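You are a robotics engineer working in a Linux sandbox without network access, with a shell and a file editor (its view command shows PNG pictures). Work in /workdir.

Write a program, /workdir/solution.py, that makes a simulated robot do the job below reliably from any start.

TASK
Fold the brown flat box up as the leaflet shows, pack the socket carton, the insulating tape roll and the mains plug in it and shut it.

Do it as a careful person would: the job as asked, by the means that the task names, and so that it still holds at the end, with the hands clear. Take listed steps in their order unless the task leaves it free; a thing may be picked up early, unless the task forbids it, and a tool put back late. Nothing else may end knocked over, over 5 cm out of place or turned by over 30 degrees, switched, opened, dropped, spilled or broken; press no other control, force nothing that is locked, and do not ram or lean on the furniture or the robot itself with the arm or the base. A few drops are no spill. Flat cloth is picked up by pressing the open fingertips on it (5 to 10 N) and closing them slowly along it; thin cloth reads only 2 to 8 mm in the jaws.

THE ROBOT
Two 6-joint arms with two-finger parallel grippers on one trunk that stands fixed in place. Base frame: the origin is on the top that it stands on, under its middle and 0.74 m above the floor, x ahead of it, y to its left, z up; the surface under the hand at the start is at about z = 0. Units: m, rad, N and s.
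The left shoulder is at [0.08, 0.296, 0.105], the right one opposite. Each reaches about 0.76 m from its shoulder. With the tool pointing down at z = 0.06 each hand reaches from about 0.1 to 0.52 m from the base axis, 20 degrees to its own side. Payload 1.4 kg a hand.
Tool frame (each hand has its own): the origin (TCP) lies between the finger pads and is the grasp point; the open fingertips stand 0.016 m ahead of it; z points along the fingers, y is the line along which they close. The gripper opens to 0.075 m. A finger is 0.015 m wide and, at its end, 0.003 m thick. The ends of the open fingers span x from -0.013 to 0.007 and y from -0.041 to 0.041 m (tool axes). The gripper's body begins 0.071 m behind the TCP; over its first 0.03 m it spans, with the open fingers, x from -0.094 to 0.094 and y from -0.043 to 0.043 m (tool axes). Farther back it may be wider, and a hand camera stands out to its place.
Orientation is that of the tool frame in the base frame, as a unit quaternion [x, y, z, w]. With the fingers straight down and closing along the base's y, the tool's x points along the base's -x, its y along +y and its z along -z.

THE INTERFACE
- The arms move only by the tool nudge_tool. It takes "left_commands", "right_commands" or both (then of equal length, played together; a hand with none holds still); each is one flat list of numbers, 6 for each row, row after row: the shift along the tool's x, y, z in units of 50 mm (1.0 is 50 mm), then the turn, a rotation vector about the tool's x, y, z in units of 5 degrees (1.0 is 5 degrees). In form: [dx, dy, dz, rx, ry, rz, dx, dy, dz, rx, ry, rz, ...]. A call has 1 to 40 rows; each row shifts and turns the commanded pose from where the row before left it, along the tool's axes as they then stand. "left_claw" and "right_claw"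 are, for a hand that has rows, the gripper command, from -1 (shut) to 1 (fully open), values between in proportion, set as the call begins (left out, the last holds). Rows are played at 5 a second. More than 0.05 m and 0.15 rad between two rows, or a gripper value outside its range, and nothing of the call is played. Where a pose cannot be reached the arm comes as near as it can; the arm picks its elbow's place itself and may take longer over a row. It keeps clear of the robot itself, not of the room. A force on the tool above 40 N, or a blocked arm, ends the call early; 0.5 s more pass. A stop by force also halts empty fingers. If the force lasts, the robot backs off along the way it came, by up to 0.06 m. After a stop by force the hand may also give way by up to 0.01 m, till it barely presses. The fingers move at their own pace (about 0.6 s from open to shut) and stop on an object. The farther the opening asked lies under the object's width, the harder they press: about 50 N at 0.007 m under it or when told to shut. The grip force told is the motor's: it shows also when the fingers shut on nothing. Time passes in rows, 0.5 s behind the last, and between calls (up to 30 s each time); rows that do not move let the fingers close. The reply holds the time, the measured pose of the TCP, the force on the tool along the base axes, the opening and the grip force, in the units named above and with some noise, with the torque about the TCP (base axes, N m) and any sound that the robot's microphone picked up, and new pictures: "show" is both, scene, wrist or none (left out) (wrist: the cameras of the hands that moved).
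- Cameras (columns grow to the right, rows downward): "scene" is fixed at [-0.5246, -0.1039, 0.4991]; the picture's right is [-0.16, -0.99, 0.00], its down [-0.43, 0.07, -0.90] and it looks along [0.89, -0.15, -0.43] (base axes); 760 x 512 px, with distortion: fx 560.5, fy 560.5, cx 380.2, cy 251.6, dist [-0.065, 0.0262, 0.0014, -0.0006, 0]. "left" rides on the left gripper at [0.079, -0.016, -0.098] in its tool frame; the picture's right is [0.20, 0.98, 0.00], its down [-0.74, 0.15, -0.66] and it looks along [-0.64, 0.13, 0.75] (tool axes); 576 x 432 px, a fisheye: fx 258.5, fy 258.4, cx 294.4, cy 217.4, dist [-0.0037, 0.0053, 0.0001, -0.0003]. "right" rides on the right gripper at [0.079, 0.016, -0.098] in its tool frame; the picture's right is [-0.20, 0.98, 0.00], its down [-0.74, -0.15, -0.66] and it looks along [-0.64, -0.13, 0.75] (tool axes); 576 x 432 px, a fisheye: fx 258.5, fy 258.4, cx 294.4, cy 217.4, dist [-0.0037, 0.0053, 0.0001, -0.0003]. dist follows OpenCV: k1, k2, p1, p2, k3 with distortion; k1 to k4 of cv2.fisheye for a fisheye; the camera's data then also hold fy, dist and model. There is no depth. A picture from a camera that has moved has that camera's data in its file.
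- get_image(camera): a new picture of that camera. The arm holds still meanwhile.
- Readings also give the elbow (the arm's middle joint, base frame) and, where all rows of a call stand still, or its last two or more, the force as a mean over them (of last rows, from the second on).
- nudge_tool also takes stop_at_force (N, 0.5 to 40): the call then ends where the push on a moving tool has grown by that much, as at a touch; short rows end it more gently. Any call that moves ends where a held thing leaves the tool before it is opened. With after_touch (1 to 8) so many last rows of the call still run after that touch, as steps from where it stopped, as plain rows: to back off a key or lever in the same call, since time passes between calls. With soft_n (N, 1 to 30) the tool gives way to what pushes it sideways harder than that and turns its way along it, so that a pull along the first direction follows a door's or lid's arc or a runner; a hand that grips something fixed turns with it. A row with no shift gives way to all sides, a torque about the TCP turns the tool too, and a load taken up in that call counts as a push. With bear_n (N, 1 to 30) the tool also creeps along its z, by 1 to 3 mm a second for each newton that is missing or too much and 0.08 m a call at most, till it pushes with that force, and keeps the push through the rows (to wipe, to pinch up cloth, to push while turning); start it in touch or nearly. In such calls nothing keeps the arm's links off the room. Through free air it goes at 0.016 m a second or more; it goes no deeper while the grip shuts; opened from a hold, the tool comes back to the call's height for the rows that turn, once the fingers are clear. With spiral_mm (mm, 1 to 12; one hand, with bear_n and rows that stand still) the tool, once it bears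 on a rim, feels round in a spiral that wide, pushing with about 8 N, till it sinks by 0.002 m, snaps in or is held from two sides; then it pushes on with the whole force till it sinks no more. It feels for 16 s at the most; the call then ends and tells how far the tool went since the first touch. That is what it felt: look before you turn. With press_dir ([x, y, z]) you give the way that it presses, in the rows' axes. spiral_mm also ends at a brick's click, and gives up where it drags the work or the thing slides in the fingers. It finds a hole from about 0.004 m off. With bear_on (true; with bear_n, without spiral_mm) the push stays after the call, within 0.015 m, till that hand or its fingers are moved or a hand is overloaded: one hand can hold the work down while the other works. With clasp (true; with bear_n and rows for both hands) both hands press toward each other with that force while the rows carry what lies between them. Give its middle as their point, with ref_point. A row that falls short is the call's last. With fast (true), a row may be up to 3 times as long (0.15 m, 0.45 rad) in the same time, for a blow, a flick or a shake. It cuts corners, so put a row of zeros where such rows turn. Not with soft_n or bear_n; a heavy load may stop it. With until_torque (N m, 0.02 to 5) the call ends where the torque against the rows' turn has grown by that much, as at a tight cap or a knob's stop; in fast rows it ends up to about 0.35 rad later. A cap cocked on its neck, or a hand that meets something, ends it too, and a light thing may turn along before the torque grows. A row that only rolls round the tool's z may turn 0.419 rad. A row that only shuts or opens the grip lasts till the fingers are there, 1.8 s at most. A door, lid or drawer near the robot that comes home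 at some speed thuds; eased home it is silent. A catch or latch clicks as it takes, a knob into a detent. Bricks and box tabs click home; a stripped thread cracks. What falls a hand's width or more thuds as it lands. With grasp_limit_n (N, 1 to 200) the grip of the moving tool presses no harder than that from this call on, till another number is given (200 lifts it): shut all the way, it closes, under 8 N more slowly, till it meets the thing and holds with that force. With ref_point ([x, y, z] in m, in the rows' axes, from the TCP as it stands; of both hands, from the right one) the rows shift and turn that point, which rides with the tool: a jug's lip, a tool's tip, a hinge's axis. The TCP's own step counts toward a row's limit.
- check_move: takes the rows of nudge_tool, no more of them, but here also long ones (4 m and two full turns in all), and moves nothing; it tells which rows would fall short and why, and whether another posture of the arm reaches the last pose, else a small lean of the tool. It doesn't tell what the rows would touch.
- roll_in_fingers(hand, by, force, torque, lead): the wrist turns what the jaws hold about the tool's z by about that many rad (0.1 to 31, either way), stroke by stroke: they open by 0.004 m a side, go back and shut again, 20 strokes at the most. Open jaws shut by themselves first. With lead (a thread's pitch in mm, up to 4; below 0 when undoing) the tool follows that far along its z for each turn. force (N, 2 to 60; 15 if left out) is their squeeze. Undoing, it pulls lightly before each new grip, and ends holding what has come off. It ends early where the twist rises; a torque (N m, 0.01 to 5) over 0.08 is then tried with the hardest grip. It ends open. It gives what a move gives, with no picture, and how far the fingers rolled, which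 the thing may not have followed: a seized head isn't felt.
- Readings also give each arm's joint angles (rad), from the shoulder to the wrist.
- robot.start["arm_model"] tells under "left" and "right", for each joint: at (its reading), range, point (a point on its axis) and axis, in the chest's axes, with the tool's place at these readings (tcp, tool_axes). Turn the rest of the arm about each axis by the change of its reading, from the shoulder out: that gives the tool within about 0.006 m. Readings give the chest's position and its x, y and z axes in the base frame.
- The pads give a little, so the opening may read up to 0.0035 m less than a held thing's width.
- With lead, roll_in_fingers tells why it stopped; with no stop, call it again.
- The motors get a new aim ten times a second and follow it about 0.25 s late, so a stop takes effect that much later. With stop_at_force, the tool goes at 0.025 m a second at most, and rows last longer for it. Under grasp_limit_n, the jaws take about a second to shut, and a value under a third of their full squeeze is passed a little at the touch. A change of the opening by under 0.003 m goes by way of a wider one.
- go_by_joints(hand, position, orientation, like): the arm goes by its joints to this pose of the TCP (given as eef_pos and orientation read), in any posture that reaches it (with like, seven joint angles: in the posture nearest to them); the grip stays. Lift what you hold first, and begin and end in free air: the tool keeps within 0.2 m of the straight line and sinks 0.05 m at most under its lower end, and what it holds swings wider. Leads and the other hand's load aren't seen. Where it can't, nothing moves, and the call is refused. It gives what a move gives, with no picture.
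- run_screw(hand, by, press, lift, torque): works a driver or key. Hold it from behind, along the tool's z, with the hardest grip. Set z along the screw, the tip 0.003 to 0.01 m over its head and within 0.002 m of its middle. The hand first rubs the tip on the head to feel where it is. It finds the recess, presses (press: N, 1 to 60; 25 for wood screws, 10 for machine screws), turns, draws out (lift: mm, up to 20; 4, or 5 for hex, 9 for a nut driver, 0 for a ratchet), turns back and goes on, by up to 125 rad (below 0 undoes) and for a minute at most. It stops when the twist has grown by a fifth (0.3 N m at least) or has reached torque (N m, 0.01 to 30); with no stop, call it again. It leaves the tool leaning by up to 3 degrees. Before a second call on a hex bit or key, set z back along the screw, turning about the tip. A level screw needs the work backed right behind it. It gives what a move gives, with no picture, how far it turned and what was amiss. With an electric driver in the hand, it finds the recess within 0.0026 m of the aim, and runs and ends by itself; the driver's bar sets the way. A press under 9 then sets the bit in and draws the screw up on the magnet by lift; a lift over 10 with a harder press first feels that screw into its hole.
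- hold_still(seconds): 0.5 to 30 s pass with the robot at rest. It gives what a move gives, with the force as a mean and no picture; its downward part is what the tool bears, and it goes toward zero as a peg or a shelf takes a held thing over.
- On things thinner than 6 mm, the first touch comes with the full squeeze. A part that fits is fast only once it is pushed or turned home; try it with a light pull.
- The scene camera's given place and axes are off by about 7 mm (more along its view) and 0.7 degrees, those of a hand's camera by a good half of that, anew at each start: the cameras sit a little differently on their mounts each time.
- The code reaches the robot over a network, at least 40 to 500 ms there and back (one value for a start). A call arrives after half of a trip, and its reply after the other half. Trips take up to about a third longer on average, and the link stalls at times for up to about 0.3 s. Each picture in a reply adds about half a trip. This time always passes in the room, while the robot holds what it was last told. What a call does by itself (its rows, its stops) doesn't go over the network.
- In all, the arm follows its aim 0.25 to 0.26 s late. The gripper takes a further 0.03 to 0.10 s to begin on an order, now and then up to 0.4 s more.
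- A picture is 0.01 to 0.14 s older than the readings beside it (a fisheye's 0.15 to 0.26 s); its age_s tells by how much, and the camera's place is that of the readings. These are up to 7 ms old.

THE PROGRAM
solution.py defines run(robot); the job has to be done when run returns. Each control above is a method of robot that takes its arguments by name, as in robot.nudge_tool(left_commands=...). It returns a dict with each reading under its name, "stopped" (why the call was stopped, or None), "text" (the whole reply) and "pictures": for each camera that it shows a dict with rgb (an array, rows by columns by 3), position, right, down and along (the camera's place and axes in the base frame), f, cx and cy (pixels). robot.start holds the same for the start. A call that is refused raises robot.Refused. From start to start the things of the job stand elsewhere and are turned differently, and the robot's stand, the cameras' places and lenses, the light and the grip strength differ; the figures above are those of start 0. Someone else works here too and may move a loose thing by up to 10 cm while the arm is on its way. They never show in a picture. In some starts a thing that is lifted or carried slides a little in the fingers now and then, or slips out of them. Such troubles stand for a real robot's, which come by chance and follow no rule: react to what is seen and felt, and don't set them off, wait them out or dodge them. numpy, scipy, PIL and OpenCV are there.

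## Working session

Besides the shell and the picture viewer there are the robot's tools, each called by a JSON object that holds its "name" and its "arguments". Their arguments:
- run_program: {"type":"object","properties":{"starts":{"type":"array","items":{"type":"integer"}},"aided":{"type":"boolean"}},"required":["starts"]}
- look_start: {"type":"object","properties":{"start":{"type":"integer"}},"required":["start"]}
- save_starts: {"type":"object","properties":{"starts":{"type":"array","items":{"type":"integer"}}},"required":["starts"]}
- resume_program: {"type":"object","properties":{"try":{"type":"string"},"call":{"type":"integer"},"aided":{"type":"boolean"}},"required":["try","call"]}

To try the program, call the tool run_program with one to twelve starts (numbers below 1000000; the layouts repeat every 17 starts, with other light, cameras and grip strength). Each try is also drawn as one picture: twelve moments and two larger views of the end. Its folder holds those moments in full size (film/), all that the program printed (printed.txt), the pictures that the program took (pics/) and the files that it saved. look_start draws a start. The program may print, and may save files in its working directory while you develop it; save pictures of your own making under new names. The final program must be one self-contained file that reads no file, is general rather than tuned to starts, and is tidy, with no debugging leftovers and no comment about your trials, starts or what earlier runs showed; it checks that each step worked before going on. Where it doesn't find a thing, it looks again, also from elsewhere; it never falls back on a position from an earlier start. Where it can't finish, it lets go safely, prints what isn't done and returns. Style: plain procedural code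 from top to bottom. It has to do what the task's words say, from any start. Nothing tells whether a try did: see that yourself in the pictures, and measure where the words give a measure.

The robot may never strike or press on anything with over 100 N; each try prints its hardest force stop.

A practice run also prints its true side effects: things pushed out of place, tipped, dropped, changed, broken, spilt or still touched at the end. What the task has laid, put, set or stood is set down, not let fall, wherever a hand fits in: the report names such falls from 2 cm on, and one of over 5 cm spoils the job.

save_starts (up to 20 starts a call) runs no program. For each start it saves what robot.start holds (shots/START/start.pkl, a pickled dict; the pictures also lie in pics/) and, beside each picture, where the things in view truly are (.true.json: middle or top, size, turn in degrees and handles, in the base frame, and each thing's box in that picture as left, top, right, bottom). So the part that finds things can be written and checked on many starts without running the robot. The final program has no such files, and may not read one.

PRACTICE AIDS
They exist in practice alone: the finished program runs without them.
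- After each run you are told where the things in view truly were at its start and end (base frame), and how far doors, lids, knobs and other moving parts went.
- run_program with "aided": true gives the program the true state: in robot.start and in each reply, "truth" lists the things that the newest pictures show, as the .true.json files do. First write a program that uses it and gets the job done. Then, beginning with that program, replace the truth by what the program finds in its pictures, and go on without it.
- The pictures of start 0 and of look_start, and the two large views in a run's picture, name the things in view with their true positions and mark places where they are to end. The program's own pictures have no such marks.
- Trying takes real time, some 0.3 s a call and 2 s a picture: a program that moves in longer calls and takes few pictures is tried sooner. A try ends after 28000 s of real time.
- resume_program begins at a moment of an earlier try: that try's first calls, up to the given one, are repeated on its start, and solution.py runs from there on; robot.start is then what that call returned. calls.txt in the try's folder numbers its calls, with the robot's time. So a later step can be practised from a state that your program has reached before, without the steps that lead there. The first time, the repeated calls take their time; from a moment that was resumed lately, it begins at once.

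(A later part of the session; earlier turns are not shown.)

View /workdir/v/a.png

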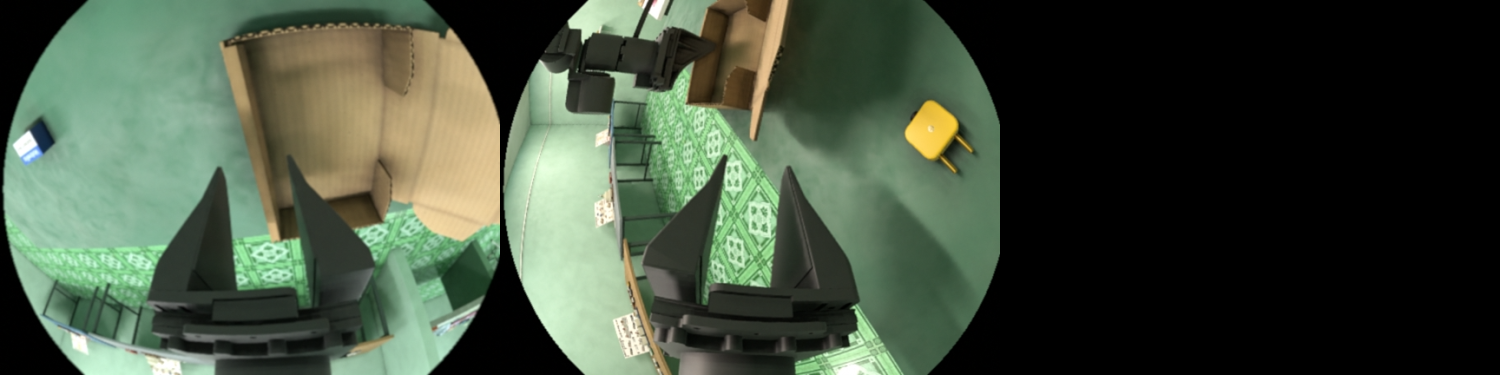

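```bash
cd /workdir && ls . src dev && cat mk lg && cat src/10_geometry.py src/20_arms.py
```

```text
.:
__pycache__
dev
lg
mk
pics
runs
shots
solution.py
src
start0
v

dev:
base0.py
base1.py
base2.py
blank.npy
clear.py
dbg.py
e1.py
e2.py
e3.py
ed.py
errfit.py
errfit2.py
exp.py
exp1.py
exp_lift.py
exp_views.py
kin.py
last
lib.py
pnp.py
pv.py
sight.pkl
steps.py
t1.py
t2.py
t3.py
t4.py
t5.py
tools.py
track.py

src:
10_geometry.py
20_arms.py
30_cameras.py
40_blank.py
50_model.py
70_fold.py
#!/bin/bash
# usage: ./mk exp_file [mark.pkl]
cd /workdir
cat src/[1-8]*.py dev/dbg.py dev/steps.py > solution.py
[ -n "$2" ] && echo "BLOB = '$(base64 -w0 $2)'" >> solution.py
cat $1 >> solution.py
python3 -m py_compile solution.py
#!/bin/bash
n=${1:-$(ls /workdir/runs | tail -1 | cut -c1-3)}
for d in /workdir/runs/${n}*; do echo "== $(basename $d)"; cat $d/log.txt; done
"""Fold a flat mailer box, pack three things in it and shut it.

Lengths are in millimetres and angles in degrees, except joint angles (radians).
A pose is a 4 x 4 matrix. The pose of a hand has its origin between the fingertips.
"""
import cv2
import numpy as np
from numpy.linalg import inv, norm
from scipy.optimize import least_squares
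from scipy.spatial.transform import Rotation

X, Y, Z = np.eye(3)


class GiveUp(Exception):
    """A step could not be done."""


# ---------------------------------------------------------------- geometry

def cos(deg):
    return np.cos(np.radians(deg))


def sin(deg):
    return np.sin(np.radians(deg))


def wrap(deg):
    return (deg + 180) % 360 - 180


def heading(v):
    return np.degrees(np.arctan2(v[1], v[0]))


def unit(v):
    v = np.asarray(v, float)
    return v / (norm(v, axis=-1, keepdims=True) + 1e-12)


def shift(v):
    pose = np.eye(4)
    pose[:3, 3] = v
    return pose


def turn(axis, deg, about=(0, 0, 0)):
    x, y, z = axis
    cross = np.array([[0, -z, y], [z, 0, -x], [-y, x, 0]])
    pose = np.eye(4)
    pose[:3, :3] += sin(deg) * cross + (1 - cos(deg)) * cross @ cross
    pose[:3, 3] = about - pose[:3, :3] @ about
    return pose


def on_table(x, y, yaw):
    return shift([x, y, 0]) @ turn(Z, yaw)


def apply(pose, points):
    return np.asarray(points, float) @ pose[:3, :3].T + pose[:3, 3]


def from_vector(v):
    """The pose of a shift and a rotation vector."""
    return shift(v[:3]) @ turn(unit(v[3:]), norm(v[3:]))


def to_vector(pose):
    return np.r_[pose[:3, 3], np.degrees(Rotation.from_matrix(pose[:3, :3]).as_rotvec())]


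def aim(point, along, camera_side):
    """The pose at a point with z along the fingers and x toward the hand camera's side."""
    z = unit(along)
    y = unit(np.cross(z, camera_side))
    pose = shift(point)
    pose[:3, :3] = np.c_[np.cross(y, z), y, z]
    return pose


# ---------------------------------------------------------------- the arms

HANDS = ("left", "right")
SIGN = {"left": 1, "right": -1}
OTHER = {"left": "right", "right": "left"}
SHOULDER = {hand: np.array([60.0, 300 * SIGN[hand], 105]) for hand in HANDS}
UPPER_ARM, FOREARM, WRIST, HAND_LENGTH, CRANK, TIP = 264, 252.2, 74, 182.3, 44, 16
ELBOW_KINK = 0.2401
JOINT_LOW = np.array([-2.583, -1.535, 0.035, -1.535, 0.035, -2.059])
JOINT_HIGH = np.array([2.583, 2.059, 3.054, 1.535, 3.106, 2.059])
JOINT_STIFFNESS = np.array([80e3, 80e3, 80e3, 40e3, 10e3, 10e3])
OPEN = 75

state = {}


def forward(hand, q):
    """The hand's pose at these joint angles, and a point on and the axis of each joint."""
    m = -SIGN[hand]
    a = np.degrees(q)
    base = shift(SHOULDER[hand]) @ turn(Z, m * a[0])
    shoulder = base @ shift(20 * X) @ turn(Y, a[1])
    elbow = shoulder @ shift(UPPER_ARM * Z) @ turn(Y, np.degrees(q[2] - ELBOW_KINK))
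    wrist = elbow @ shift(FOREARM * Z) @ turn(Y, np.degrees(q[3] + ELBOW_KINK))
    palm = wrist @ shift(WRIST * Z) @ turn(X, m * (a[4] - 90)) @ turn(Z, m * a[5])
    points = np.array([link[:3, 3] for link in (base, shoulder, elbow, wrist, palm, palm)])
    axes = np.array([m * Z, base[:3, 1], base[:3, 1], base[:3, 1], m * wrist[:3, 0], m * palm[:3, 2]])
    return palm @ shift([CRANK, 0, HAND_LENGTH]), points, axes


def inverse(hand, pose):
    """The joint angles for a pose, and how far they keep from their limits."""
    m = -SIGN[hand]
    palm = apply(pose, [-CRANK, 0, -HAND_LENGTH]) - SHOULDER[hand]
    local = turn(Z, -heading(palm)) @ pose
    pitch = np.arctan2(local[0, 2], local[2, 2]) % (2 * np.pi)
    side = -np.arcsin(np.clip(local[1, 2], -1, 1))
    roll = np.arctan2(local[1, 0], local[1, 1])
    out, up = norm(palm[:2]) - 20 - WRIST * np.sin(pitch), palm[2] - WRIST * np.cos(pitch)
    stretch = (out**2 + up**2 - UPPER_ARM**2 - FOREARM**2) / (2 * UPPER_ARM * FOREARM)
    bend = np.arccos(np.clip(stretch, -1, 1))
    lift = np.arctan2(out, up) - np.arctan2(FOREARM * np.sin(bend), UPPER_ARM + FOREARM * np.cos(bend))
    q = np.array([m * np.radians(heading(palm)), lift, bend + ELBOW_KINK,
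                  pitch - lift - bend - ELBOW_KINK, np.pi / 2 + m * side, m * roll])
    return q, min(np.min(q - JOINT_LOW), np.min(JOINT_HIGH - q), 0.97 - stretch)


def read_pose(hand):
    pose = shift(1000 * np.array(state["reply"][hand + "_eef_pos"]))
    pose[:3, :3] = Rotation.from_quat(state["reply"][hand + "_orientation"]).as_matrix()
    return pose @ shift(TIP * Z)


def read_opening(hand):
    return 1000 * state["reply"][hand + "_opening"]


def base_error(hand, errors):
    return shift(SHOULDER[hand]) @ from_vector(errors[hand]["base"]) @ shift(-SHOULDER[hand])


def calibrated(hand, q, errors):
    """Where the hand truly is when the motors read these joint angles."""
    return base_error(hand, errors) @ forward(hand, q + errors[hand]["joints"])[0]


def command_for(hand, pose):
    """What the motors must be told for the hand to be truly at this pose."""
    q = inverse(hand, inv(base_error(hand, state["errors"])) @ pose)[0]
    return forward(hand, q - state["errors"][hand]["joints"])[0]


def true_pose(hand):
    return calibrated(hand, inverse(hand, read_pose(hand))[0], state["errors"])


def goal_pose(hand):
    return calibrated(hand, inverse(hand, state["command"][hand])[0], state["errors"])


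def pressing(hand, pose, force):
    """The pose to command so that the soft arm, stopped at this pose, pushes with this force."""
    q = inverse(hand, pose)[0]
    _, points, axes = forward(hand, q)
    return forward(hand, q + np.cross(axes, pose[:3, 3] - points) @ force / JOINT_STIFFNESS)[0]


def play(paths, jaws=None, **options):
    """Send true poses, one for each row; tell whether all of them were played."""
    for first in range(0, max(map(len, paths.values())), 40):
        order = dict(options)
        for hand, path in paths.items():
            rows = []
            for pose in path[first:first + 40]:
                command = command_for(hand, pose)
                step = shift(TIP * Z) @ inv(state["command"][hand]) @ command @ shift(-TIP * Z)
                rows += (to_vector(step) / [50, 50, 50, 5, 5, 5]).tolist()
                state["command"][hand] = command
            order[hand + "_commands"] = rows
            if jaws and hand in jaws and first == 0:
                order[hand + "_claw"] = float(2 * jaws[hand] / OPEN - 1)
        reply = state["reply"] = state["robot"].nudge_tool(**order)
        if reply["stopped"] or any("out of reach" in key for key in reply):
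            for hand in HANDS if reply["stopped"] else paths:
                state["command"][hand] = read_pose(hand)
                state["adrift"].add(hand)
            return False
    return True


def straight(hand, start, end, part):
    return start @ from_vector(part * to_vector(inv(start) @ end))


def swung(hand, start, end, part):
    """Between two poses by the joints, but without sinking on the way."""
    pose = forward(hand, (1 - part) * inverse(hand, start)[0] + part * inverse(hand, end)[0])[0]
    pose[2, 3] = max(pose[2, 3], (1 - part) * start[2, 3] + part * end[2, 3])
    return pose


def move(goals, speed=100, jaws=None, between=straight, **options):
    """Take each hand through its list of poses, at about this speed in mm/s."""
    paths = {hand: [goal_pose(hand)] for hand in goals}
    for k in range(max(map(len, goals.values()))):
        legs = {hand: (paths[hand][-1], poses[min(k, len(poses) - 1)]) for hand, poses in goals.items()}
        rows = 1
        for hand, leg in legs.items():
            marks = [between(hand, *leg, part) for part in np.linspace(0, 1, 5)]
            steps = 4 * np.array([to_vector(inv(a) @ b) for a, b in zip(marks, marks[1:])])
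            rows = max(rows, norm(steps[:, :3], axis=1).max() * 5 / speed, norm(steps[:, 3:], axis=1).max() / 7)
        rows = int(np.ceil(rows))
        for hand, leg in legs.items():
            paths[hand] += [between(hand, *leg, (i + 1) / rows) for i in range(rows)]
    return play({hand: path[1:] for hand, path in paths.items()}, jaws, **options)


def travel(goals, jaws=None, speed=190):
    """Take hands through free air. After a stop, tie the command to a known pose again."""
    move(goals, speed, jaws, swung)
    for hand in state["adrift"] & set(goals):
        command = command_for(hand, goals[hand][-1])
        state["reply"] = state["robot"].go_by_joints(
            hand=hand, position=(apply(command, -TIP * Z) / 1000).tolist(),
            orientation=Rotation.from_matrix(command[:3, :3]).as_quat().tolist(),
            like=np.insert(inverse(hand, command)[0], 2, 0).tolist())
        state["command"][hand] = command
        state["adrift"].remove(hand)


def set_jaws(hand, opening, **options):
    play({hand: [goal_pose(hand)] * 4}, {hand: opening}, **options)
    return read_opening(hand)


def wait(seconds):
    state["reply"] = state["robot"].hold_still(seconds=seconds)


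def reachable(hand, pose):
    """Whether the joints allow the pose and the hand keeps clear of its own base and the pole."""
    corners = apply(pose, [[0, 0, 0], [95, 0, -120], [-90, 0, -80], [-CRANK, 0, -HAND_LENGTH]])[:, :2]
    clear = norm(corners - SHOULDER[hand][:2], axis=1).min() > 100 and norm(corners, axis=1).min() > 100
    return clear and min(inverse(hand, pose)[1], inverse(hand, command_for(hand, pose))[1]) > 0.03
```

```bash
cd /workdir && cat src/30_cameras.py src/40_blank.py src/50_model.py src/70_fold.py
```

```text
# ---------------------------------------------------------------- the cameras

def make_view(name, picture):
    """A picture with its lens, the camera's place as told and a map of its colours."""
    told = shift(1000 * np.array(picture["position"]))
    axes = np.c_[picture["right"], picture["down"], picture["along"]]
    told[:3, :3] = Rotation.from_matrix(axes).as_matrix()
    rgb = cv2.GaussianBlur(picture["rgb"].astype(np.float32), (0, 0), 0.7)
    view = {"name": name, "rgb": rgb, "told": told, "fisheye": picture.get("model") == "fisheye",
            "focal": np.array([picture["f"], picture.get("fy", picture["f"])]),
            "centre": np.array([picture["cx"], picture["cy"]]),
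            "dist": np.array(picture.get("dist", np.zeros(5)), float)}
    if name in HANDS:
        view["joints"] = inverse(name, read_pose(name))[0]
        view["told"] = inv(read_pose(name)) @ told
    view["pose"] = camera_pose(view, state["errors"])
    return view


def camera_pose(view, errors):
    name = view["name"]
    pose = view["told"] @ from_vector(errors[name]["mount"])
    return calibrated(name, view["joints"], errors) @ pose if name in HANDS else pose


def take_view(name):
    return make_view(name, state["robot"].get_image(camera=name)["pictures"][name])


def project(view, points):
    local = apply(inv(view["pose"]), points)
    k = view["dist"]
    if view["fisheye"]:
        angle = np.arctan2(norm(local[..., :2], axis=-1, keepdims=True), local[..., 2:])
        flat = unit(local[..., :2]) * angle * np.polyval([k[3], k[2], k[1], k[0], 1], angle**2)
    else:
        flat = local[..., :2] / np.maximum(local[..., 2:], 1)
        r2 = np.minimum(np.sum(flat**2, axis=-1, keepdims=True), 2)
        skew = np.array([k[3], k[2]])
        flat = flat * (np.polyval([k[4], k[1], k[0], 1], r2) + 2 * (np.clip(flat, -2, 2) @ skew)[..., None]) + r2 * skew
    return flat * view["focal"] + view["centre"]


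def sample(image, pixels):
    pixels = np.clip(pixels, -9, 9999).astype(np.float32)
    return cv2.remap(image, pixels[..., 0], pixels[..., 1], cv2.INTER_LINEAR)


def plan_view(view, corner, size, cell, height):
    """The picture laid onto a level plane: rows run along x and columns along y."""
    x, y = np.meshgrid(*(corner[i] + np.arange(0, size[i], cell) for i in range(2)), indexing="ij")
    return sample(view["rgb"], project(view, np.dstack([x, y, np.full(x.shape, height)])))


def redness(rgb):
    return (rgb[..., 0] - rgb[..., 1]) / (rgb[..., 0] + rgb[..., 1] + 10)


def is_card(rgb):
    return (redness(rgb) > 0.03) & (rgb[..., 2] > 0.35 * rgb[..., 1]) & (rgb[..., 2] < 0.88 * rgb[..., 1])


def is_green(rgb):
    return (redness(rgb) < -0.08) & (rgb[..., 1] > rgb[..., 2])


# ---------------------------------------------------------------- the flat blank

HALF_OUTLINE = [(0, -156), (34, -156), (34, -159), (68, -159), (68, -156), (87, -156), (89.5, -113.5),
                (89.5, -106.5), (91.5, -106.5), (91.5, -58.5), (94.5, -58.5), (94.5, -115.7), (125, -115.7),
                (135.5, -96), (135.5, -58.5), (137, -58.5), (137, 58.5), (135.3, 58.5), (135.1, 93), (125, 112.2),
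                (94.5, 112.2), (94.5, 58.5), (91.5, 58.5), (91.5, 106.6), (87.5, 106.6), (87.5, 113), (100.5, 120),
                (113, 133), (124.4, 155), (124.4, 200.5), (87.5, 215), (87.5, 220), (83, 220), (71, 258), (0, 258)]
OUTLINE = np.array([(x, y, 3) for x, y in HALF_OUTLINE] + [(-x, y, 3) for x, y in HALF_OUTLINE[-2:0:-1]])
TABLE_CORNER, TABLE_SIZE = np.array([-300, -800]), (1200, 1600)


def edge_points(corners, gap):
    """Points along a closed polygon, and the direction of the edge at each."""
    points, directions = [], []
    for a, b in zip(corners, np.roll(corners, -1, axis=0)):
        for distance in np.arange(3, norm(b - a) - 2, gap):
            points.append(a + distance * unit(b - a))
            directions.append(unit(b - a))
    return np.array(points), np.array(directions)


def find_blank(views):
    """Where the flat outline best covers the card colour: x, y and yaw, and the share that agrees."""
    cell, radius = 5, 58
    plans = [plan_view(view, TABLE_CORNER, TABLE_SIZE, cell, 3) for view in views]
    evidence = np.sign(sum(is_card(plan) * 1.0 - is_green(plan) for plan in plans)).astype(np.float32)
    best, place = 0, None
    for yaw in range(0, 360, 3):
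        shape = np.zeros((2 * radius + 1,) * 2, np.float32)
        corners = apply(turn(Z, yaw), OUTLINE)[:, 1::-1] / cell + radius
        cv2.fillPoly(shape, [np.round(corners).astype(np.int32)], 1)
        _, score, _, (column, row) = cv2.minMaxLoc(cv2.filter2D(evidence, -1, shape / shape.sum()))
        if score > best:
            best, place = score, np.r_[TABLE_CORNER + cell * np.array([row, column]), wrap(yaw)].astype(float)
    return place, best


def match_outline(view, points, directions, window):
    """For points on the card's rim, the nearby pixel where card gives way to green."""
    pixels = project(view, points)
    along = unit(project(view, points + directions) - pixels)
    normals = np.c_[-along[:, 1], along[:, 0]]
    offsets = np.arange(-window - 3, window + 3.01, 0.5)
    rgb = sample(view["rgb"], pixels[:, None] + normals[:, None] * offsets[:, None])
    drop = rgb[:, 5:-7, 0] - rgb[:, 7:-5, 0]
    rim = drop * is_card(rgb[:, :-12]) * is_green(rgb[:, 12:])
    i, k = np.arange(len(points)), np.clip(np.argmax(rim, axis=1), 1, drop.shape[1] - 2)
    before, peak, after = drop[i, k - 1], drop[i, k], drop[i, k + 1]
    offset = offsets[k + 6] + np.clip(0.25 * (before - after) / np.minimum(before - 2 * peak + after, -1e-3), -1, 1)
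    return rim[i, k] > 8, pixels + normals * offset[:, None], normals


def sight_blank(view, place):
    """The camera's pose in the flat blank's frame, with its covariance; None if the outline is not seen."""
    points, directions = edge_points(OUTLINE, 4)
    guess = inv(on_table(*place)) @ view["pose"]
    change = np.zeros(6)
    for window in (40, 25, 12, 6, 3, 2.5) if view["fisheye"] else (12, 6, 3, 2):
        seen, pixels, normals = match_outline(dict(view, pose=guess @ from_vector(change)), points, directions, window)
        if seen.sum() < 50:
            return None

        def misfit(v):
            gaps = project(dict(view, pose=guess @ from_vector(v)), points[seen]) - pixels[seen]
            return np.r_[np.sum(gaps * normals[seen], axis=1), v[:3] * window / 60]

        fit = least_squares(misfit, change, loss="cauchy", f_scale=window / 6, x_scale=[3, 3, 3, 1, 1, 1])
        change = fit.x
    if np.median(np.abs(fit.fun)) > 0.6:
        return None
    return guess @ from_vector(change), inv(fit.jac.T @ fit.jac)


def unpack_errors(v):
    """The errors of the arms and cameras, from numbers in units of their usual size."""
    errors = {"scene": {"mount": v[36:42] * [7, 7, 12, 0.7, 0.7, 0.7]}}
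    for hand, part in zip(HANDS, v[:36].reshape(2, 3, 6)):
        errors[hand] = {"joints": part[0] * [0.015, 0.015, 0.015, 0.04, 0.04, 0.04],
                        "base": part[1] * [3, 3, 3, 0.5, 0.5, 0.5], "mount": part[2] * [3, 3, 3, 0.3, 0.3, 0.3]}
    return errors


def calibrate(sightings, places):
    """Fit the errors of the arms and cameras, and the blank's places, to all sightings of the blank."""
    def blanks(v):
        return np.array(places) + v[42:].reshape(-1, 3) * [50, 50, 10]

    def misfit(v):
        errors, frames = unpack_errors(v), [on_table(*place) for place in blanks(v)]
        gaps = [v]
        for view, index, pose, covariance in sightings:
            slack = np.diag([0.3, 0.3, 0.3, 0.01, 0.01, 0.01]) * (view["name"] in HANDS)
            gap = to_vector(inv(frames[index] @ pose) @ camera_pose(view, errors))
            gap = np.linalg.solve(np.linalg.cholesky(covariance / 2 + slack), gap)
            gaps.append(gap / np.sqrt(1 + norm(gap) / 8))
        return np.concatenate(gaps)

    v = np.zeros(42 + 3 * len(places))
    for _ in range(2):
        v = least_squares(misfit, v, x_scale=30, max_nfev=6).x
        gaps = norm(misfit(v)[len(v):].reshape(-1, 6), axis=1)
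        DEBUG("calib", np.round(gaps, 1), np.round(blanks(v), 1))
        sightings[:] = [sighting for sighting, gap in zip(sightings, gaps) if gap < 6]
    state["errors"] = unpack_errors(v)
    return list(blanks(v))


def rest_pose(hand):
    return aim([290, 300 * SIGN[hand], 130], [0.1, -0.45 * SIGN[hand], -1], [-0.4, SIGN[hand], 0])


def survey_poses(hand, place):
    """Varied poses from which the hand's camera sees the blank."""
    poses = []
    for x, y, lean, sway, roll, height in (
            (0, 30, 25, 0, 0, 150), (0, -50, 5, 0, -70, 90), (70, -40, 35, 30, 50, 70), (0, 60, 5, 0, 70, 90),
            (-70, -40, 35, -30, -50, 70), (0, 120, 20, 25, -30, 110), (0, -60, 20, -25, 30, 110),
            (-70, 60, 45, 0, 90, 80), (70, 60, 45, 0, -90, 80), (0, -90, 0, 0, 0, 70)):
        target = apply(on_table(*place), [x, y, 0])
        for extra in (0, 15, -15):
            facing = turn(Z, heading(target - SHOULDER[hand])) @ turn(Y, -lean - extra) @ turn(X, sway) @ turn(Z, roll)
            pose = shift(target) @ facing @ aim([0, 0, 0], -Z, -X)
            sight = pose[:3, :3] @ [-0.35, 0, 0.94]
            pose = pose @ shift(-35 * X)
            pose = shift(sight * (height - pose[2, 3]) / sight[2]) @ pose
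            if reachable(hand, pose) and norm(pose[:2, 3] - target[:2]) < 200:
                poses.append(pose)
                break
    return sorted(poses, key=lambda pose: inverse(hand, pose)[0][5])


def survey(sightings, places):
    """Look at the blank in its newest place with all cameras, and calibrate on it."""
    views = [take_view("scene")]
    for hand in HANDS:
        for pose in survey_poses(hand, places[-1]):
            if norm(pose[:2, 3] - goal_pose(OTHER[hand])[:2, 3]) > 190:
                travel({hand: [pose, pose, pose]})
                views.append(take_view(hand))
        travel({hand: [rest_pose(hand)]})
    for view in views:
        found = sight_blank(view, places[-1])
        DEBUG(view["name"], found is not None and np.round(to_vector(inv(view["pose"]) @ on_table(*places[-1]) @ found[0]), 1))
        if found:
            sightings.append((view, len(places) - 1, *found))
    places[:] = calibrate(sightings, places)


def begin(robot):
    state.clear()
    state.update(robot=robot, reply=robot.start, adrift=set(HANDS), errors=unpack_errors(np.zeros(42)))
    state["command"] = {hand: read_pose(hand) for hand in HANDS}


# ---------------------------------------------------------------- the box as hinged panels
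# Box frame: origin under the middle of the floor, x toward the right side, y toward the lid.
# A panel: its parent, a point on its hinge, the hinge's axis and its outline on the flat blank.

def strip(near, far, near_half, far_half):
    return [(-near_half, near), (near_half, near), (far_half, far), (-far_half, far)]


PANELS = {
    "floor": (None, (0, 0), X, strip(-61.5, 61.5, 91.5, 91.5)),
    "front wall": ("floor", (0, -61.5), -X, strip(-61.5, -106.5, 91.5, 91.5)),
    "wall top": ("front wall", (0, -106.5), -X, strip(-106.5, -113.5, 89.5, 89.5)),
    "inner wall": ("wall top", (0, -113.5), -X, strip(-113.5, -156, 89.5, 87)),
    "back wall": ("floor", (0, 61.5), X, strip(61.5, 106.5, 91.5, 91.5)),
    "lid": ("back wall", (0, 106.5), X, strip(106.5, 220, 87.5, 87.5)),
    "flap": ("lid", (0, 220), X, strip(220, 258, 83, 71)),
}
END = {1: "right ", -1: "left "}
for end, prefix in END.items():
    for part, parent, hinge, axis, corners in (
            ("side", "floor", (91.5, 0), -end * Y, [(91.5, -58.5), (137, -58.5), (137, 58.5), (91.5, 58.5)]),
            ("front ear", prefix + "side", (0, -58.3), -X,
             [(94.5, -58.3), (94.5, -115.7), (125, -115.7), (135.5, -96), (135.5, -58.3)]),
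            ("back ear", prefix + "side", (0, 58.3), X,
             [(94.5, 58.3), (135.3, 58.3), (135.1, 93), (125, 112.2), (94.5, 112.2)]),
            ("wing", "lid", (86, 0), -end * Y,
             [(86, 112.2), (100.5, 120), (113, 133), (124.4, 155), (124.4, 200.5), (86, 215.6)])):
        PANELS[prefix + part] = (parent, (end * hinge[0], hinge[1]), axis, [(end * x, y) for x, y in corners])


def panel_poses(angles):
    """For each panel, what takes its points from the flat blank to the box folded by these angles."""
    poses = {None: np.eye(4)}
    for name, (parent, hinge, axis, _) in PANELS.items():
        poses[name] = poses[parent] @ turn(axis, angles.get(name, 0), (*hinge, 1.5))
    return poses


# ---------------------------------------------------------------- folding

def leaning(toward, deg):
    """The direction of fingers that point down and, by so many degrees, toward somewhere."""
    return sin(deg) * unit(toward) - cos(deg) * Z


def at_box(hand, point, along, camera_side, opening=0, finger=-Z, force=(0, 0, 0)):
    """A pose given in the box frame. With open jaws, the point is the tip of the finger on the named side."""
    pose = aim(point, along, camera_side)
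    pose = state["frame"] @ pose @ shift(-np.sign(pose[:3, 1] @ finger) * opening / 2 * Y)
    CHECK(hand, pose, opening)
    return pressing(hand, pose, state["frame"][:3, :3] @ force)


def hold_down(hand, point, along, camera_side, force=20):
    point = np.array(point, float)
    travel({hand: [at_box(hand, point + 65 * Z, along, camera_side)]}, {hand: 0})
    move({hand: [at_box(hand, point + 2 * Z, along, camera_side),
                 at_box(hand, point, along, camera_side, force=-force * Z)]}, 60)


def rise(*hands, height=70):
    """Take the push off, then lift the hands straight up."""
    move({hand: [true_pose(hand), shift(max(height - true_pose(hand)[2, 3], 0) * Z) @ true_pose(hand)] for hand in hands})
```

```bash
cd /workdir && cat dev/dbg.py dev/steps.py dev/e3.py
```

```text
import pickle, builtins, time, traceback
np.set_printoptions(precision=2, suppress=True, linewidth=200)
SHORT = {"left side": "Ls", "right side": "Rs", "left front ear": "Lf", "right front ear": "Rf", "left back ear": "Lb", "right back ear": "Rb",
         "front wall": "fw", "wall top": "wt", "inner wall": "iw", "back wall": "bw", "lid": "lid", "left lid wing": "Lw", "right lid wing": "Rw", "lid flap": "fl"}
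TRUTH = {}
CALLS = [0]
def DEBUG(*a):
    with open("log.txt", "a") as f:
        builtins.print(*a, file=f)

class Spy:
    def __init__(self, robot):
        self.r = robot; self.start = robot.start; self.Refused = robot.Refused
        self.note(robot.start)
    def note(self, r):
        for t in r.get("truth", []): TRUTH[t["name"]] = dict(t, call=CALLS[0])
    def __getattr__(self, name):
        def call(**kw):
            CALLS[0] += 1
            r = getattr(self.r, name)(**kw)
            self.note(r)
            odd = [(k, v) for k, v in r.items() if not k.startswith(("left_", "right_", "chest", "time", "text", "pictures", "truth", "left joints", "right joints")) and v]
            if odd: DEBUG("   !", CALLS[0], odd)
            return r
        return call

_make_view = make_view
def make_view(name, picture):
    v = _make_view(name, picture)
    with open("views.pkl", "ab") as f:
        pickle.dump(dict({k: x for k, x in v.items() if k != "rgb"}, call=CALLS[0], truth=dict(TRUTH), box=dict(state.get("box", {}))), f)
    return v

def true_place():
    b = TRUTH["brown flat box"]
    return np.array([1000 * b["centre"][0], 1000 * b["centre"][1], b["yaw"]])
def now(s):
    return TRUTH["brown flat box " + {v: k for k, v in SHORT.items()}.get(s, s)]["now"]
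def ang(tag="", *hands):
    b = TRUTH.get("brown flat box", {})
    box = (b.get("centre"), b.get("yaw"), b.get("tilt"))
    s = ""
    for h in hands:
        B = state.get("frame", np.eye(4))
        s += " %s[%.0f %.0f %.1f] F[%.0f %.0f %.0f] o%.1f" % (h[0], *(inv(B) @ true_pose(h))[:3, 3], *(B[:3, :3].T @ state["reply"][h + "_ft_force"]), read_opening(h))
    DEBUG(CALLS[0], tag + s, "|", " ".join("%s=%.0f%s" % (s, TRUTH["brown flat box " + n]["now"], "" if TRUTH["brown flat box " + n]["call"] == CALLS[0] else "?") for n, s in SHORT.items() if "brown flat box " + n in TRUTH and abs(TRUTH["brown flat box " + n]["now"] - state.setdefault("last", {}).get(n, 0)) > 1.5), box if box != state.get("lastbox") else "")
    for n in SHORT:
        if "brown flat box " + n in TRUTH and abs(now(n) - state.setdefault("last", {}).get(n, 0)) > 1.5: state["last"][n] = now(n)
    state["lastbox"] = box
def mark(name):
    with open(name + ".pkl", "wb") as f:
        pickle.dump(({k: v for k, v in state.items() if k not in ("robot", "reply")}, TRUTH, CALLS[0]), f)
    DEBUG("MARK", name, CALLS[0], "t", state["reply"].get("time"))
def resume(robot, blob):
    import base64
    st, tr, n = pickle.loads(base64.b64decode(blob))
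    TRUTH.update(tr); CALLS[0] = n
    state.update(st); state["robot"] = Spy(robot); state["reply"] = robot.start; state["last"] = {}
    if "left_eef_pos" not in robot.start: wait(0.5)

def CHECK(hand, pose):
    if not reachable(hand, pose): DEBUG("   unreachable?", hand, pose[:3, 3], inverse(hand, pose))
def tframe():
    state["frame"] = on_table(*(true_place() + state["bias"]))
def snap(*names):
    return [take_view(n) for n in names or ("scene", "left", "right")]
def startup(robot):
    begin(Spy(robot))
    travel({h: [rest_pose(h)] for h in HANDS}, {h: 0 for h in HANDS})
    places, sightings = [true_place()], []
    survey(sightings, places)
    G = on_table(*true_place()) @ inv(on_table(*places[-1]))
    for h in HANDS:
        state["errors"][h]["base"] = to_vector(shift(-SHOULDER[h]) @ G @ base_error(h, state["errors"]) @ shift(SHOULDER[h]))
    v = take_view("scene")
    state["errors"]["scene"]["mount"] = to_vector(inv(v["told"]) @ G @ v["pose"])
    state["bias"] = np.zeros(3)
    tframe(); mark("cal")

from scipy.spatial import ConvexHull
def pieces(hand, o):
    out = []
    for s in (1, -1):
        L = [(0, -6, 2.9), (-25, -25, 6), (-52, -50, 16), (-75, -60, 24)]
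        for a, b in zip(L, L[1:]):
            out.append([(x, s * (o / 2 + y), z) for z, x0, t in (a, b) for x in (x0, 7) for y in (0, t)])
    out.append([(x, y, z) for x in (-95, 7) for y in (-43, 43) for z in (-72, -105)])
    out.append([(-44 + 30 * cos(a), 30 * sin(a), z) for a in range(0, 360, 45) for z in (-105, -215)])
    out.append([(84 + x, -16 * SIGN[hand] + y, -120 + z) for x in (-14, 14) for y in (-14, 14) for z in (-14, 14)])
    return [np.array(p, float) for p in out]
def cloud(ps):
    return np.concatenate([(p[:, None] * t + p[None] * (1 - t)).reshape(-1, 3) for p in ps for t in (0.25, 0.5)])
def CHECK(hand, pose, opening=0):
    msg = []
    if not reachable(hand, pose): msg += ["unreachable", inverse(hand, pose)[0]]
    P = apply(pose, cloud(pieces(hand, opening)))
    if P[:, 2].min() < -1: msg += ["table", round(P[:, 2].min())]
    o = OTHER[hand]
    Q = apply(inv(true_pose(o)), P)
    d = min((Q @ e[:, :3].T + e[:, 3]).max(1).min() for e in (ConvexHull(p).equations for p in pieces(o, read_opening(o))))
    if d < 6: msg += ["other hand", round(d)]
    if msg: DEBUG("   ?", hand, (inv(state["frame"]) @ pose)[:3, 3].round(), *msg)

def side(hand, s, lean, hold, pushes):
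    holder = OTHER[hand]
    name = END[s] + "side"
    hold_down(holder, [-15 * s, 0, 4], leaning(s * X, 25), Y, 22); ang("hold", holder)
    along = leaning(-s * X, lean)
    def tip(r, lift, a, push=0, up=0, level=False):
        P = panel_poses({name: a})[name]
        return at_box(hand, apply(P, [s * (91.5 + r), 0, lift]), leaning(-s * X, np.interp(a, [60, 140], [lean, 45])), Y, 34, force=(np.eye(3) if level else P[:3, :3]) @ [-s * push, 0, up])
    z = 2.9 * sin(lean)
    for push in pushes:
        travel({hand: [tip(55, 40, 0)]}, {hand: 34})
        move({hand: [tip(55, 6, 0), tip(52, z, 0, 0, -2.5)]}, 40)
        move({hand: [tip(45.5, z, 0, 2, -2), tip(45.5, z, 0, push, -2)]}, 40); ang("push %d" % push, hand)
        move({hand: [tip(45.5, 2, a, push * k, 2, True) for a, k in ((10, 1), (25, 0.9))]}, 60); ang("lift", hand)
        if now(name) > 15: break
    move({hand: [tip(45.5, 2, 45, 6, 0, True), tip(45.5, 2, 60, 3, 0, True)]}, 60); ang("60", hand)
    move({hand: [tip(45.5, 2, 45), tip(58, 2, 30), tip(52, 6, 0)]}, 60); ang("off", hand); snap()
    move({hand: [tip(36, 5, 0), tip(35, -1, 30), tip(35, -1, 60, 0, 3), tip(35, -1, 90, 0, 3), tip(35, -2, 115, 0, 4), tip(35, -2, 142, 0, 7)]}, 60); ang("top", hand)
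    wait(hold)
    move({hand: [tip(35, -2, a) for a in np.linspace(140, 55, 6)]}, 60); ang("rel", hand)
    rise(hand, holder)
    travel({h: [rest_pose(h)] for h in HANDS}); snap(); ang("done")

def ear(hand, s, e, top):
    name = END[s] + ("front ear" if e < 0 else "back ear")
    def tip(lift, a, rise=0, push=0):
        P = panel_poses({name: a, END[s] + "side": 90})[name]
        along = unit([-s * np.interp(a, [20, 90, 150], [0.9, 0.3, 0]), -e * 0.22 * sin(a), -1])
        return at_box(hand, apply(P, [s * 100, e * (58.3 + 42), lift]) + rise * Z, along, s * X, force=P[:3, 2] * push)
    a0 = now(name)
    travel({hand: [tip(-20, a0, 50)]}, {hand: 0})
    move({hand: [tip(-20, a0)] + [tip(-6, a, 0, 2) for a in (25, 50)]}, 70); ang("50", hand)
    move({hand: [tip(-5, a, 0, 3) for a in (75, 100)]}, 70); ang("100", hand)
    move({hand: [tip(-7, a, 0, 3) for a in (120, 145, top)]}, 70); ang("top", hand)
    move({hand: [tip(-8, a) for a in (145, 120, 95, 75)] + [tip(-8, 75, 50)]}); ang("rel", hand)

def slide(hand, s, place):
    grip = lambda z: at_box(hand, [s * 94, 25, z], leaning(-s * X, 3), Y)
    travel({hand: [grip(65)]}, {hand: 40})
    move({hand: [grip(20)]})
    set_jaws(hand, 0); ang("grip", hand)
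    old = np.r_[state["frame"][:2, 3], heading(state["frame"][:3, 0])]
    path = []
    for t in np.linspace(0, 1, 7)[1:]:
        state["frame"] = on_table(*(old + t * (place - old)))
        path.append(grip(21))
    move({hand: path}, 60); ang("slid", hand)
    set_jaws(hand, 40)
    rise(hand)
    travel({h: [rest_pose(h)] for h in HANDS}); snap(); ang("done"); tframe()

def ftip(r, lift, angles, lean, force=(0, 0, 0), push=0, opening=34, finger=-Y):
    P = panel_poses(dict(zip(("front wall", "wall top", "inner wall"), angles)))["inner wall"]
    return at_box("right", apply(P, [0, -113.5 - r, lift]), leaning(Y, lean), -X, opening, finger, force + push * P[:3, 2])

def front():
    hand, holder = "right", "left"
    hold_down(holder, [-12, -82, 4], leaning(-Y, 42), -X, 22); ang("hold", holder)
    tip, O = ftip, (0, 0, 0)
    travel({hand: [tip(52, 40, O, 68)]}, {hand: 34})
    move({hand: [tip(52, 6, O, 68), tip(49, 2.7, O, 68, -2.5 * Z), tip(42.5, 2.7, O, 68, (0, 2, -2)), tip(42.5, 2.7, O, 68, (0, 14, -2))]}, 40); ang("push", hand)
    move({hand: [tip(42.5, 2, (0, 5, 5), 68, (0, 15, 2)), tip(42.5, 2, (0, 16, 12), 70, (0, 15, 2.5)), tip(42.5, 2, (0, 40, 15), 74, (0, 12, 0))]}, 60); ang("lift", hand)
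    move({hand: [tip(42.5, 2, (0, 20, 5), 68), tip(55, 2, (0, 12, 0), 68), tip(52, 5, O, 68)]}, 60); ang("off", hand)
    rise(holder, height=20)
    move({holder: [at_box(holder, [-12, 32, z], leaning(-Y, 42), -X, force=-f * Z) for z, f in ((20, 0), (6, 0), (4, 22))]}); ang("hold", holder)
    mark("front0")
    move({hand: [tip(14, 3, O, 68, 2 * Y)] + [tip(14, -1, (a, 15, 8), 68, push=f) for a, f in ((8, 5), (25, 6))]}, 60); ang("25", hand)
    move({hand: [tip(14, -1, (a, 20, 12), 65, push=f) for a, f in ((45, 4), (68, 4))]}, 60); ang("68", hand)
    move({hand: [tip(14, -3, (a, 15, 8), 65) for a in (45, 20)] + [at_box(hand, [0, -165, 45], leaning(Y, 50), -X, 34, Y)]}, 80); ang("rel", hand)
    mark("front1")

def front2():
    hand, holder, tip = "right", "left", ftip
    move({hand: [at_box(hand, [0, -150, 45], leaning(Y, 32), -X, 48, Y)]}, 70, {hand: 48})
    for a, l, f in (((30, 18, 9), 32, (0, 1, 0)), ((50, 24, 12), 28, (0, 3, 0)), ((66, 34, 20), 24, (0, 3.5, -3)), ((70, 55, 25), 22, (0, 2.5, -6)), ((74, 72, 26), 18, (0, 2, -6)), ((86, 78, 28), 12, (0, 1, -6)), ((90, 88, 40), 8, (0, -2, -6))):
        move({hand: [tip(27, -2, a, l, f, 0, 48, Y)]}, 60); ang(str(a), hand)
    mark("front2")
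    for opening, z, f in ((42, 27, 7), (35, 22, 6), (26, 18, 4), (18, 14, 3), (0, 14, 3), (0, 14, 3)):
        move({hand: [at_box(hand, [0, -63, z], -Z, -X, max(opening, 10), -Y, -f * Z)] * 4}, 40, {hand: opening}); ang("roll", hand)
    snap("left")
    set_jaws(hand, 40); ang("open", hand)
    rise(hand, holder)
    travel({h: [rest_pose(h)] for h in HANDS}); snap(); ang("done"); tframe()

def place_of(frame):
    return np.r_[frame[:2, 3], heading(frame[:3, 0])]

def back():
    hand, holder = "left", "right"
    def grip(z, tilt=0, f=0):
        T = turn(X, tilt, (0, -63, 0))
        return at_box(holder, apply(T, [-20, -58, z]), -T[:3, 2], -X, force=-f * Z)
    travel({holder: [grip(65)]}, {holder: 40})
    move({holder: [grip(14)]}); set_jaws(holder, 0); ang("grip", holder)
    state["frame"] = on_table(278, -110, 0)
    move({holder: [grip(15), grip(14, 8)]}, 60); ang("tilt", holder)
    def tip(r, lift, a, push=0):
        P = panel_poses({"back wall": a})["back wall"]
        return at_box(hand, apply(P, [-10, 61.5 + r, lift]), leaning(-Y, 55), -X, force=push * P[:3, 2])
    travel({hand: [tip(225, 50, 0)]}, {hand: 0})
    move({hand: [tip(220, 5, 0), tip(182, 5, 0)]}); ang("under", hand)
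    move({holder: [grip(14, 0, 8)], hand: [tip(180, 0, 8)]}, 40); ang("down", hand)
    for a in (20, 40, 60, 80, 97):
        move({hand: [tip(178, -2, a, 1)]}); ang(str(a), hand)
    move({hand: [tip(178, -4, a) for a in (80, 60, 35)] + [tip(225, 0, 30)]}); ang("rel", hand)
    move({holder: [grip(14)]}); set_jaws(holder, 40); rise(holder); snap(); ang("done"); tframe()
    mark("back")

def fgrip(z, tilt=0, f=0):
    T = turn(X, tilt, (0, -63, 0))
    return at_box("right", apply(T, [-20, -58, z]), -T[:3, 2], -X, force=-f * Z)

def shove(place):
    state["frame"] = on_table(*place)
    move({"right": [fgrip(15), fgrip(14, 0, 8)]}, 60); ang("shoved", "right"); tframe()

def lidparts():
    hand, holder = "left", "right"
    travel({holder: [fgrip(65)], hand: [rest_pose(hand)]}, {holder: 40, hand: 36})
    move({holder: [fgrip(14)]}); set_jaws(holder, 0); ang("grip", holder)
    for name, place, point, along, cam, path in (
            ("right wing", (320, -70, 28), [113, 183, 1.5], [-sin(25), -cos(25), 0], -X, ((45, 50), (45, 100), (45, 150))),
            ("left wing", (325, -70, 0), [-113, 183, 1.5], [sin(25), -cos(25), 0], X, ((45, 50), (45, 100), (45, 150))),
            ("flap", (325, -70, -5), [10, 238, 1.5], [sin(30), -cos(30), 0], -X, ((28, 45), (12, 90), (3, 140)))):
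        shove(place)
        def tip(bw, a, back=0):
            P = panel_poses({"back wall": bw, name: a})[name]
            return at_box(hand, apply(P, point - back * np.array(along)), P[:3, :3] @ along, P[:3, :3] @ cam)
        b0 = now("bw") + 0.7 * now("lid")
        travel({hand: [shift(40 * Z) @ tip(b0, 0, 60), tip(b0, 0, 50)]}, {hand: 36})
        snap("left")
        move({hand: [tip(b0, 0)]}); set_jaws(hand, 0); ang("pinch", hand, holder)
        for p in path:
            move({hand: [tip(*p)]}, 60); ang(str(p), hand)
        wait(6); ang("held")
        move({hand: [tip(b0, 110), tip(b0, 75)]}, 60); set_jaws(hand, 24); ang("open", hand)
        move({hand: [tip(b0, 75, 60)]}); ang("rel", hand)
        travel({hand: [shift(50 * Z) @ rest_pose(hand)]})
    snap(); ang("done"); tframe()
    mark("parts")


def run(robot):
    resume(robot, BLOB)
    lidparts()
```

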